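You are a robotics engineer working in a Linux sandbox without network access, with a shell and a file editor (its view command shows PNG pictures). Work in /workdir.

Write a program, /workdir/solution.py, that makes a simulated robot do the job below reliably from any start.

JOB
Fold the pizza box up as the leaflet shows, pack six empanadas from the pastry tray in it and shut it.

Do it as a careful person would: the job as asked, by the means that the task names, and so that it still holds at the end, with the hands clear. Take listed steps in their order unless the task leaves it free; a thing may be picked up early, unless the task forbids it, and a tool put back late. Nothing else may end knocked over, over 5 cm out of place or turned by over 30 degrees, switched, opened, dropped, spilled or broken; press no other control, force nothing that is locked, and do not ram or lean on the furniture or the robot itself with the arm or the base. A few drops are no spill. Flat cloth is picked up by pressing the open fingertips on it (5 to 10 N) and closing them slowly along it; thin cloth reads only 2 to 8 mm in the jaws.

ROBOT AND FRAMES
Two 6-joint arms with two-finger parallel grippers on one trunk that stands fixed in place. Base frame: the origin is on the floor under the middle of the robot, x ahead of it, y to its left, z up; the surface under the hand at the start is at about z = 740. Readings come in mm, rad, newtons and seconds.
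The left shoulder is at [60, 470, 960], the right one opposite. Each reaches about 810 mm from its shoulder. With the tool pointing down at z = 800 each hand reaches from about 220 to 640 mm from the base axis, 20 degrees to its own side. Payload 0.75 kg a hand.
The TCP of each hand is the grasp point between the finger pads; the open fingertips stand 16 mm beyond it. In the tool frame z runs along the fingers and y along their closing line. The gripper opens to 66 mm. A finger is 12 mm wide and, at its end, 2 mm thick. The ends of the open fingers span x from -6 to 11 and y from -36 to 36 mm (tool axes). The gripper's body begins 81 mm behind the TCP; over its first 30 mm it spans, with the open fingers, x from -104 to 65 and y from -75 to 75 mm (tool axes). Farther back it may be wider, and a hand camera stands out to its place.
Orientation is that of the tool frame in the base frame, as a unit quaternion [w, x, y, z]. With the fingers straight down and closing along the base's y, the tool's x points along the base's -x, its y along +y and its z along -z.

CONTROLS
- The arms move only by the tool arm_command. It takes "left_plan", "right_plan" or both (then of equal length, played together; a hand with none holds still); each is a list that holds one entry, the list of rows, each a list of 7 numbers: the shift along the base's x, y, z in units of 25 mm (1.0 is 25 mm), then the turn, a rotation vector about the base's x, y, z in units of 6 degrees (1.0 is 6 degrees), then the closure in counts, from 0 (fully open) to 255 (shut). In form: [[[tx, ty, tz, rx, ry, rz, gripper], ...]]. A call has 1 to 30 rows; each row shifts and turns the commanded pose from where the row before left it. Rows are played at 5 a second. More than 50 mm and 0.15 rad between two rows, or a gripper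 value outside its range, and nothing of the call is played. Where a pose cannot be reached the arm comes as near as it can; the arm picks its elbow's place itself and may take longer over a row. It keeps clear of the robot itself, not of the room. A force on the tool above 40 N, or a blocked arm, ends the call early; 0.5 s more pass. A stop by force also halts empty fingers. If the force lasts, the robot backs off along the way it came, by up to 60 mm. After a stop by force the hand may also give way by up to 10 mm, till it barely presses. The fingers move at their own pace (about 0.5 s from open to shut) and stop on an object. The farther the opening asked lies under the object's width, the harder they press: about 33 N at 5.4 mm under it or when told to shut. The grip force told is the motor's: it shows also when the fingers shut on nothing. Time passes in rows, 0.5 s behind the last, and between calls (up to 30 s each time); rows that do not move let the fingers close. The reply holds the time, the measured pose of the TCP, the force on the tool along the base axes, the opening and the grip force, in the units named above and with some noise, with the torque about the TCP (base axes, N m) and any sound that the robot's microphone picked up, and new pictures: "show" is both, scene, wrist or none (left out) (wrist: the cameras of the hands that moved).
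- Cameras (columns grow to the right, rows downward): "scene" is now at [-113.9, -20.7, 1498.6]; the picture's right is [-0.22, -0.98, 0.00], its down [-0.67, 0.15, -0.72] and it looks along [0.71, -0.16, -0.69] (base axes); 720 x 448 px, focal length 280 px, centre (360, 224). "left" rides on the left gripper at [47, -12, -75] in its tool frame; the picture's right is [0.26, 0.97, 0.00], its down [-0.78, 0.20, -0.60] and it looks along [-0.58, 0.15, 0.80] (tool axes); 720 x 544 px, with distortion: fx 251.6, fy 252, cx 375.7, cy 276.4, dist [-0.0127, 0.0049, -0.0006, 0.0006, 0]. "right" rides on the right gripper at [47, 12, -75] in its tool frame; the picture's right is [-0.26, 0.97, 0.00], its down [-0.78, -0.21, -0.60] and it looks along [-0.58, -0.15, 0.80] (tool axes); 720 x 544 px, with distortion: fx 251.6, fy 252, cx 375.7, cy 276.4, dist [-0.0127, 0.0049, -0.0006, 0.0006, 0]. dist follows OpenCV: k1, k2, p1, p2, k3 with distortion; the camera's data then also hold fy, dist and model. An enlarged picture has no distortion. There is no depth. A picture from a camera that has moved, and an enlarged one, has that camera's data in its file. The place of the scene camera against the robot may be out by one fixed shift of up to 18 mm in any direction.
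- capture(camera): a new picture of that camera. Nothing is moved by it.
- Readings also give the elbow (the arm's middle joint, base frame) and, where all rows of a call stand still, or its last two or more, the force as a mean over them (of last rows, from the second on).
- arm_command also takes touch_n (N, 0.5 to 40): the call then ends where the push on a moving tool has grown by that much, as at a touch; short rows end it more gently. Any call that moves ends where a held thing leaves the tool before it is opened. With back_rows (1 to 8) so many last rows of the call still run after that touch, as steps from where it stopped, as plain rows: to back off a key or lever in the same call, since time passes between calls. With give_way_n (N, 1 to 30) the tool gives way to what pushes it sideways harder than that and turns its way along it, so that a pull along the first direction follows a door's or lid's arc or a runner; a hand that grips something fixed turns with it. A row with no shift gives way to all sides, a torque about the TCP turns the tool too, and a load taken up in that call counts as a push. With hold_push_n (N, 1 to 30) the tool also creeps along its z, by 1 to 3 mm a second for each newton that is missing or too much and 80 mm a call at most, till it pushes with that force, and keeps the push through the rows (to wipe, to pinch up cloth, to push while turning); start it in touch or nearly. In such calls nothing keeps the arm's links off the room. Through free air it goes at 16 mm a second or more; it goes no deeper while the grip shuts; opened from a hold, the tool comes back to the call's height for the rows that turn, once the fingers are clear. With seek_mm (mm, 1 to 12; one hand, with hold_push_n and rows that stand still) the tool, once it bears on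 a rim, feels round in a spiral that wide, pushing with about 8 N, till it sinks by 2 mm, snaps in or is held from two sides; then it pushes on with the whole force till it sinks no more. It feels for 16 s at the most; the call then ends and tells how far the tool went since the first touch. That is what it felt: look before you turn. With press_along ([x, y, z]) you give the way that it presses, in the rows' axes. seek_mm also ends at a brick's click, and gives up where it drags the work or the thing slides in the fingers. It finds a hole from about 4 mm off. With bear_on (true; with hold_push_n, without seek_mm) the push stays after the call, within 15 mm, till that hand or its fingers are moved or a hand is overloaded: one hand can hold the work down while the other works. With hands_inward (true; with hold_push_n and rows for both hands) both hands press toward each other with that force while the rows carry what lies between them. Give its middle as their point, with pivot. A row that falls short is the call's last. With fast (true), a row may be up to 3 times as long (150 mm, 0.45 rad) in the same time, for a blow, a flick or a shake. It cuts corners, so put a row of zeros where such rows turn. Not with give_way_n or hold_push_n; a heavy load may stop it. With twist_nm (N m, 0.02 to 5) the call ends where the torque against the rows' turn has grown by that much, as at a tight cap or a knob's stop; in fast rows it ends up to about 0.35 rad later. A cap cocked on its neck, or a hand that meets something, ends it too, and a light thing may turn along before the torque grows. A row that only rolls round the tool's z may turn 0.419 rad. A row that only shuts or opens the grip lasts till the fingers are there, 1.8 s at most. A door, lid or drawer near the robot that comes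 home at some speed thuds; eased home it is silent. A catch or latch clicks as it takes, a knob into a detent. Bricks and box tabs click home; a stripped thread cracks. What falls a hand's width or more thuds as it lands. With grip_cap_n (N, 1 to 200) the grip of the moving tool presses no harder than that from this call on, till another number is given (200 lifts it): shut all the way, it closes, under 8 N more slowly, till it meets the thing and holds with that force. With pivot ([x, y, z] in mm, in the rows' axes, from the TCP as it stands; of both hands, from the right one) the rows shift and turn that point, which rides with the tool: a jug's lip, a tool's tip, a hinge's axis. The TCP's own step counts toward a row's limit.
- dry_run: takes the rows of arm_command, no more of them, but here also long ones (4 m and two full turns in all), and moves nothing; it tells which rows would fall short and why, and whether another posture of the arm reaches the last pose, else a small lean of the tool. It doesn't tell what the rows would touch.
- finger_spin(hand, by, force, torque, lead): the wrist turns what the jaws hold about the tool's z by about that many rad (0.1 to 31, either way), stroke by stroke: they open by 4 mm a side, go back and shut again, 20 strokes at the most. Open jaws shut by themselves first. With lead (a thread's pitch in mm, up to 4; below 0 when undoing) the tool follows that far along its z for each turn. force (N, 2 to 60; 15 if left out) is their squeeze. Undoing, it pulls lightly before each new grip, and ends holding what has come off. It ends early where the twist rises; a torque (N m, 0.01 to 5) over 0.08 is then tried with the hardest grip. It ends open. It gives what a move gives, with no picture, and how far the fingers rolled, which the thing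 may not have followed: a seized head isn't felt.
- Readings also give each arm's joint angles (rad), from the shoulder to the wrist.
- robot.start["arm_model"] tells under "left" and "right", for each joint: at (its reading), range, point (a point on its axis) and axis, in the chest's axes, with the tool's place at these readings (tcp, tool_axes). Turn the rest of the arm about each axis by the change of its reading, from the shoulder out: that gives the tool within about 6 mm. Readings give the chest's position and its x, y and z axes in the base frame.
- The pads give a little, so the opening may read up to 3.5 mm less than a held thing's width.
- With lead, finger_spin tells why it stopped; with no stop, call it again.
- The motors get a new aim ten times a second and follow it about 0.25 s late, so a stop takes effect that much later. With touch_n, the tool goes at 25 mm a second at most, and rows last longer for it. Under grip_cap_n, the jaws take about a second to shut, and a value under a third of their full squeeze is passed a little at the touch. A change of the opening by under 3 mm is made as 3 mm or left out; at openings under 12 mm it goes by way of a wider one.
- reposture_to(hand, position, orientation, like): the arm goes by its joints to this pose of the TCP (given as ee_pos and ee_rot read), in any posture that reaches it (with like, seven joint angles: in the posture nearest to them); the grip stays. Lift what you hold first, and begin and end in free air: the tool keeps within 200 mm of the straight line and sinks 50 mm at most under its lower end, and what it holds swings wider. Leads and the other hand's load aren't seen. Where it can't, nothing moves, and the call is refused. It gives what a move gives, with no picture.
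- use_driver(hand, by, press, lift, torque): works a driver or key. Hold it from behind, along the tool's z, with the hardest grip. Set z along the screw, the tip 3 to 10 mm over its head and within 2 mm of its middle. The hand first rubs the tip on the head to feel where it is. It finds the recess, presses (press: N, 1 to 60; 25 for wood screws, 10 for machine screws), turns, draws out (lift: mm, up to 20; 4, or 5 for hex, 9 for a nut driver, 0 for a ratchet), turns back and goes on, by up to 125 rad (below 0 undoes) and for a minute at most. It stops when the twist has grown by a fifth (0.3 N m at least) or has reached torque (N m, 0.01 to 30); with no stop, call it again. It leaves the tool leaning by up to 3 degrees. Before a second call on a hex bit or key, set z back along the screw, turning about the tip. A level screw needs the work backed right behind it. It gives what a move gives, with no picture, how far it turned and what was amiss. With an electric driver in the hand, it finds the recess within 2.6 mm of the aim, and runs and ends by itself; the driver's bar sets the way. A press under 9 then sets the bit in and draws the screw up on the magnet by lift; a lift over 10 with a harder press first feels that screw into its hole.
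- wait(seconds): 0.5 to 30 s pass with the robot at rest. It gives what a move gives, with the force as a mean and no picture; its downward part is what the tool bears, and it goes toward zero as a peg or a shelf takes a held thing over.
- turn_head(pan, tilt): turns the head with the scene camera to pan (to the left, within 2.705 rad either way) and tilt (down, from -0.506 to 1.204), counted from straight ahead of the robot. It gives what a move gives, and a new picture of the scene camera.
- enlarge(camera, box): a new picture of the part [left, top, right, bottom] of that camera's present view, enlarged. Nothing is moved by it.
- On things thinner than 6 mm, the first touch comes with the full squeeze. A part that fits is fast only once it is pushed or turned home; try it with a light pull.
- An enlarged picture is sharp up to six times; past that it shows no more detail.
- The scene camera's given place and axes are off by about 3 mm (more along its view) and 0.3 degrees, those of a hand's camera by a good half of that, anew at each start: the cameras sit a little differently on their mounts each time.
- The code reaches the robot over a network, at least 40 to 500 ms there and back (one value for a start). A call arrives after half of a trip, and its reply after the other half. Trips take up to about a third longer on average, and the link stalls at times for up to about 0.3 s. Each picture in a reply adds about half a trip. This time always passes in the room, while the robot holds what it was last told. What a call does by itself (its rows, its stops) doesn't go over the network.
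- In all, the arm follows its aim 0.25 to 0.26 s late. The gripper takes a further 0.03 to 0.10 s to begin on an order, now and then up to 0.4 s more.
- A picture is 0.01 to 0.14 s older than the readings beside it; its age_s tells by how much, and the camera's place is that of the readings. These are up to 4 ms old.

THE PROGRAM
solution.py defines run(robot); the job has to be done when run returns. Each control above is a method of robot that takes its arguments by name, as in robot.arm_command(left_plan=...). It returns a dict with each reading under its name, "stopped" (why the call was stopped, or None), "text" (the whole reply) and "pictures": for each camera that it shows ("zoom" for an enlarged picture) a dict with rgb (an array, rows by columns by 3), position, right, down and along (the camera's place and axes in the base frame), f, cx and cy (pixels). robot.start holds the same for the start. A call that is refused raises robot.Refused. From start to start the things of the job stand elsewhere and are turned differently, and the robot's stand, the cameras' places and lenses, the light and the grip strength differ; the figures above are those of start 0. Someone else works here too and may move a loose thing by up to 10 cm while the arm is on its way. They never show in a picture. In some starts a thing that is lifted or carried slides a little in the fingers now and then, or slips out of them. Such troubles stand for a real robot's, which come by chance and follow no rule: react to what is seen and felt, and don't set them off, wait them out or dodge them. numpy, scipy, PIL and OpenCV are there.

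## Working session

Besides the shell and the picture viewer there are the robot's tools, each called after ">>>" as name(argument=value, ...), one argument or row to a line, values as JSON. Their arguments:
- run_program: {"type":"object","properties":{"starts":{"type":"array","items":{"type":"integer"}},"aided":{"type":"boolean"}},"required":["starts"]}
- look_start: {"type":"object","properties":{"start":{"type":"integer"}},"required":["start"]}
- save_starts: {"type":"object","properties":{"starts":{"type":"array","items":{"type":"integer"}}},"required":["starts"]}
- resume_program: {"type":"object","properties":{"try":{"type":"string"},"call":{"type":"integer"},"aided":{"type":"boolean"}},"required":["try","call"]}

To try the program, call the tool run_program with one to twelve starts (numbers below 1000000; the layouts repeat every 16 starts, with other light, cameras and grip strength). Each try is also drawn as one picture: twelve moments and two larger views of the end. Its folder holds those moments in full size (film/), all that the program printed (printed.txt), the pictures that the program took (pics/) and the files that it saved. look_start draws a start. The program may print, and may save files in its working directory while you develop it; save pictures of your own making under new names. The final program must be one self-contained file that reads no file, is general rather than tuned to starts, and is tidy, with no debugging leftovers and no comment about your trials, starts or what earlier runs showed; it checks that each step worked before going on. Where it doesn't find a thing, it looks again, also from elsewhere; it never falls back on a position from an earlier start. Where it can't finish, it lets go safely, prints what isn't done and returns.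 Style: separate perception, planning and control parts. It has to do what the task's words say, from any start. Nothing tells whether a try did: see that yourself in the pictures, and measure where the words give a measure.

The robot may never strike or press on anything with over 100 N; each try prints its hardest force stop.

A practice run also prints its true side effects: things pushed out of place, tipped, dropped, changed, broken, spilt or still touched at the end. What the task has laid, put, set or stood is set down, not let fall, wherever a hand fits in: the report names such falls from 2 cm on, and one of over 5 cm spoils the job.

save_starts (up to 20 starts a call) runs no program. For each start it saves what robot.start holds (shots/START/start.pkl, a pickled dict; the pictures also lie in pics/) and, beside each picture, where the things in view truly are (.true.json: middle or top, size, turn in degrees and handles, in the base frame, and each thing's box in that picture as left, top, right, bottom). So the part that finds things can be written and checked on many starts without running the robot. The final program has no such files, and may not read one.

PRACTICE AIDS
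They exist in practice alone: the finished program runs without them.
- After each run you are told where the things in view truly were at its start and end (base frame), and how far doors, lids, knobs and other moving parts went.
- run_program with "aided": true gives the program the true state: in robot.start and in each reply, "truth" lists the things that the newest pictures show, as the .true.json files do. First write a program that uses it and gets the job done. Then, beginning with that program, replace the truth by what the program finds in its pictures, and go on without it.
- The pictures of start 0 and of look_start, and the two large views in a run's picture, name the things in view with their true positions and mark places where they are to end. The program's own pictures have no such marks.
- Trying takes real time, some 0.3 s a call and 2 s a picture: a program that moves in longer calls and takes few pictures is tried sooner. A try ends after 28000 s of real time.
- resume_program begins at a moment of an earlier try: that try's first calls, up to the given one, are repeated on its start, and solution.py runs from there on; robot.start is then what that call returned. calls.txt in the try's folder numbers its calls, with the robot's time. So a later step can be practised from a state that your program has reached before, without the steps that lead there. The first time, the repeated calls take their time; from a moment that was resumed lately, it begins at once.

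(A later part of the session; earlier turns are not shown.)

```bash
cd /workdir; sed -n 95,238p src/30_view.py; cat src/45_eyes.py
```

```text
            for flat, way, chosen, behind in (
                    (near, out, face & ~band, -1), (near, -across, face & band, 0),
                    (near, -across, band & ~face, 1), (far, across, band, 1)):
                parts.append(np.c_[np.tile([i, behind], (len(flat), 1)), flat, way,
                                   np.cross(out, turn[:, 2])][chosen])
        parts = np.vstack(parts)
        self.view, self.panel, behind = view, parts[:, 0].astype(int), parts[:, 1]
        self.flat, out, along = np.hsplit(parts[:, 2:], 3)
        points = self.points(box)
        normal, scale = outward(view.project, points, along, out)
        beside = points - out * (behind * np.minimum(clear / scale, 25))[:, None]
        backed = np.isfinite(self.cover(beside, frames, view, 0.0))
        keep = (self.cover(points, frames, view, 1.0) > 0.985) & (backed * behind >= 0)
        keep &= (backed | (behind <= 0)) & ((points - view.position) @ view.axes[:, 2] > 30)
        self.unmasked = tuple(part[keep & (behind <= 0)] for part in (points, along, out))
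        keep &= view.shows(points)
        self.panel, self.flat = self.panel[keep], self.flat[keep]
        self.pixels, self.normal = view.project(points[keep]), normal[keep]

    def cover(self, points, frames, view, margin):
        """Share of the way from the camera to each point at which another panel is met."""
        nearest = np.full(len(points), np.inf)
        for i, (p, (turn, shift)) in enumerate(zip(PANELS.values(), frames)):
            eye, rays = (view.position - shift) @ turn, (points - view.position) @ turn
            share = (CARD / 2 - eye[2]) / np.where(rays[:, 2] == 0, 1e-9, rays[:, 2])
            spot = eye[:2] + share[:, None] * rays[:, :2]
            met = (spot @ p.bounds.T < p.limits + margin).all(axis=1) & (share > 0)
            nearest = np.where(met & (self.panel != i), np.minimum(nearest, share), nearest)
        return nearest

    def points(self, box):
        turns, shifts = (np.array(part)[self.panel] for part in zip(*box.frames()))
        return np.einsum("nij,nj->ni", turns, self.flat) + shifts

    def search(self, reach):
        """Offset and strength of the best fall in tone within reach, along each normal."""
        offsets = np.arange(-reach - 1.5, reach + 1.6, 0.5)
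        line = self.pixels[:, None] + offsets[:, None] * self.normal[:, None]
        tone = self.view.sample(self.view.tone, line)
        fall = tone[:, :-4] - tone[:, 4:]
        fall[self.view.sample(self.view.hidden, line, 1, 0)[:, 2:-2] > 0] = 0
        offsets = offsets[2:-2]
        best = 1 + np.argmax((fall * (1 - 0.4 * (offsets / (reach + 1)) ** 2))[:, 1:-1], axis=1)
        before, peak, after = (fall[np.arange(len(best)), best + k] for k in (-1, 0, 1))
        fine = 0.25 * (before - after) / np.minimum(before - 2 * peak + after, -1e-6)
        return offsets[best] + np.clip(fine, -0.5, 0.5), peak * (peak >= np.maximum(before, after))

    def support(self, reach=1.5):
        """For each point, from 0 to 1, how well the picture shows an edge there."""
        return np.clip(self.search(reach)[1] / STEP - 0.5, 0, 1)


def fit(box, views, names, slack, reaches=(12, 6, 3, 2)):
    """Fits the named values of the box, and the views' cameras, to the edges in the pictures.

    slack holds, for each view, None or how far its camera may be out (mm, degrees).
    """
    loose = [i for i, s in enumerate(slack) if s]
    spread = np.hstack([[30.0] * len(names), *(np.repeat(slack[i], 3) for i in loose)])
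    start = np.array([box[name] for name in names])

    def unpack(x):
        errors = dict(zip(loose, x[len(names):].reshape(-1, 6)))
        return (box.changed(dict(zip(names, start + x[:len(names)]))),
                [view.moved(errors[i]) if i in errors else view for i, view in enumerate(views)])

    x = np.zeros(len(spread))
    for reach in reaches:
        trial, cameras = unpack(x)
        edges = [Edges(trial, view, max(2.5, reach / 2)) for view in cameras]
        found = [e.search(reach) for e in edges]

        def misfit(x):
            trial, cameras = unpack(x)
            return np.concatenate([
                (np.sum((view.project(e.points(trial)) - e.pixels) * e.normal, axis=1) - offset)
                [strength > STEP] for view, e, (offset, strength) in zip(cameras, edges, found)])

        error = misfit(x)
        slope = np.stack([(misfit(x + 0.01 * unit) - error) / 0.01 for unit in np.eye(len(x))], 1)
        step = np.zeros(len(x))
        for width in np.geomspace(reach, max(0.5, reach / 5), 5):
            weight = 0.2 / (1 + ((error + slope @ step) / width) ** 2) / max(0.5, reach / 5) ** 2
            step = -np.linalg.solve(slope.T @ (weight[:, None] * slope) + np.diag(spread ** -2),
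                                    slope.T @ (weight * error) + x / spread ** 2)
        x = x + step
    return unpack(x)


def slide(box, view, radius, turn, pitch=4.0):
    """The box, slid and turned over the table to where its outline meets the view's edges:
    a few different places, the best one first."""
    level, size = TABLE + CARD, 480.0
    grid = table_grid(box.origin, size + radius, pitch, level)
    tone = view.sample(view.tone, view.project(grid))
    valid = cv2.erode(view.shows(grid).astype(np.uint8), np.ones((3, 3), np.uint8))
    fall = -np.dstack(np.gradient(tone)[::-1]) * valid[..., None]
    fall = cv2.GaussianBlur(fall / (norm(fall, axis=2, keepdims=True) + STEP), (0, 0), 1.2)
    cells = int(size / pitch)
    peaks = []
    for change in np.arange(-turn, turn + 0.1, 2.0):
        trial = box.changed({"yaw": wrap(box["yaw"] + change)})
        points, along, out = Edges(trial, view).unmasked
        normal, _ = outward(lambda p: view.onto(p, level)[:, :2], points, along, out)
        cell = np.round((view.onto(points, level) - box.origin)[:, :2] / pitch).astype(int)
        inside = (abs(cell) <= cells).all(axis=1)
        stencil = np.zeros((2 * cells + 1, 2 * cells + 1, 2), np.float32)
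        np.add.at(stencil, tuple((cell[inside] + cells).T[::-1]), normal[inside])
        match = cv2.matchTemplate(fall.astype(np.float32), stencil, cv2.TM_CCORR)
        for _ in range(3):
            _, score, _, (column, row) = cv2.minMaxLoc(match)
            x, y, _ = grid[row + cells, column + cells]
            peaks.append((score, trial.changed({"x": x, "y": y})))
            cv2.circle(match, (column, row), 2, -1e9, -1)
    places = []
    for _, place in sorted(peaks, key=lambda peak: -peak[0]):
        if all(norm(place.origin - other.origin) > 7 for other in places):
            places.append(place)
    return places[:5]


def locate(box, view, radius, turn):
    """The box where a view from the head shows it, up to so far from where it was."""
    fitted = [fit(place, [view], PLACE, [None], (8, 4, 2))[0]
              for place in [box, *slide(box, view, radius, turn)]]
    return max(fitted, key=lambda place: evidence(place, [view]))


def evidence(box, views, reach=2.5):
    """Edge points that the views bear out, less a share of those that they should and do not."""
    return sum(np.sum(Edges(box, view).support(reach) - 0.35) for view in views)


def likeliest(box, views, choices):
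    """The box with that one of the choices of values which the views bear out best."""
    return max((box.changed(values) for values in choices), key=lambda b: evidence(b, views))


def agreement(box, view):
    """Share of the box's edges in sight that the view shows; 0 where too few are in sight."""
    support = Edges(box, view).support()
    return support.mean() if len(support) >= 25 else 0.0


TRAY_SIDE = np.array([[x, y, TABLE] for x in (230, 680) for y in (-170, 400)])
FAR_SIDE_OF_TABLE = np.array([[x, y, TABLE] for x in (450, 900) for y in (-620, 60)])


class SceneCamera:
    """The head's camera, with what has been found out about where it really is."""

    def __init__(self, link):
        self.link, self.error, self.whole = link, np.zeros(6), None

    def turn(self, pan, tilt):
        self.whole = View(self.link.call("turn_head", pan=pan, tilt=tilt)["pictures"]["scene"], True)
        return self.whole.moved(self.error)

    def enlarge(self, points, margin):
        """A new, enlarged picture of these points with a margin of table around them."""
        around = np.vstack([points + [x, y, 0] for x in (-margin, margin) for y in (-margin, margin)])
        pixels = self.whole.moved(self.error).project(around)
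        size = np.array(self.whole.tone.shape[::-1])
        extent = size * np.clip((np.ptp(pixels, axis=0) / size).max(), 1 / 6, 1)
        corner = np.clip((pixels.min(axis=0) + pixels.max(axis=0) - extent) / 2, 0, size - extent)
        box = np.r_[corner, corner + extent].astype(int).tolist()
        picture = self.link.call("enlarge", camera="scene", box=box)["pictures"]["zoom"]
        return View(picture, True).moved(self.error)

    def show(self, box):
        return self.enlarge(np.vstack(box.outlines()), 45)

    def calibrate(self, box):
        """Takes the camera's height and tilt from the known size of the blank."""
        view = self.show(box)
        box, (seen,) = fit(box, [view], PLACE, [(10, 0.3)], (10, 5, 3, 2, 2))
        self.error += np.r_[seen.position - view.position,
                            np.degrees(rotvec(seen.axes @ view.axes.T))]
        return box


def align(box, view, doubt):
    """A hand's view, with its camera put where the box's edges show it to be."""
    if doubt > 1.5:
        seen = slide(box, view, 48, 8, pitch=3.0)[0]
        turn = np.array([0, 0, box["yaw"] - seen["yaw"]])
        place = box.origin + rz(turn[2]) @ (view.position - seen.origin)
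        view = view.moved(np.r_[place - view.position, turn])
    reaches = (24, 16, 8, 4) if doubt > 1.5 else (12, 6, 3)
    return fit(box, [view], [], [(2.5 * doubt, 0.6 * doubt)], reaches)[1][0]


def track(box, scene, wrist, folds):
    """The box as the views show it now, and the hand's view (if any) with its camera put right.

    folds is a list of dicts; each gives the angles to be tried together for one or two creases.
    """
    box = locate(box, scene, 120, 30)
    views = [scene] + ([align(box, wrist, 1)] if wrist else [])
    for angles in folds:
        box = likeliest(box, views, [dict(zip(angles, values))
                                     for values in itertools.product(*angles.values())])
    if wrist and folds:
        views[1] = align(box, wrist, 1)
    names = PLACE + list({name: 0 for angles in folds for name in angles})
    box, views = fit(box, views, names, [None, (2.0, 0.5)][:len(views)], (4, 2, 2))
    return box, views[1] if wrist else None
```

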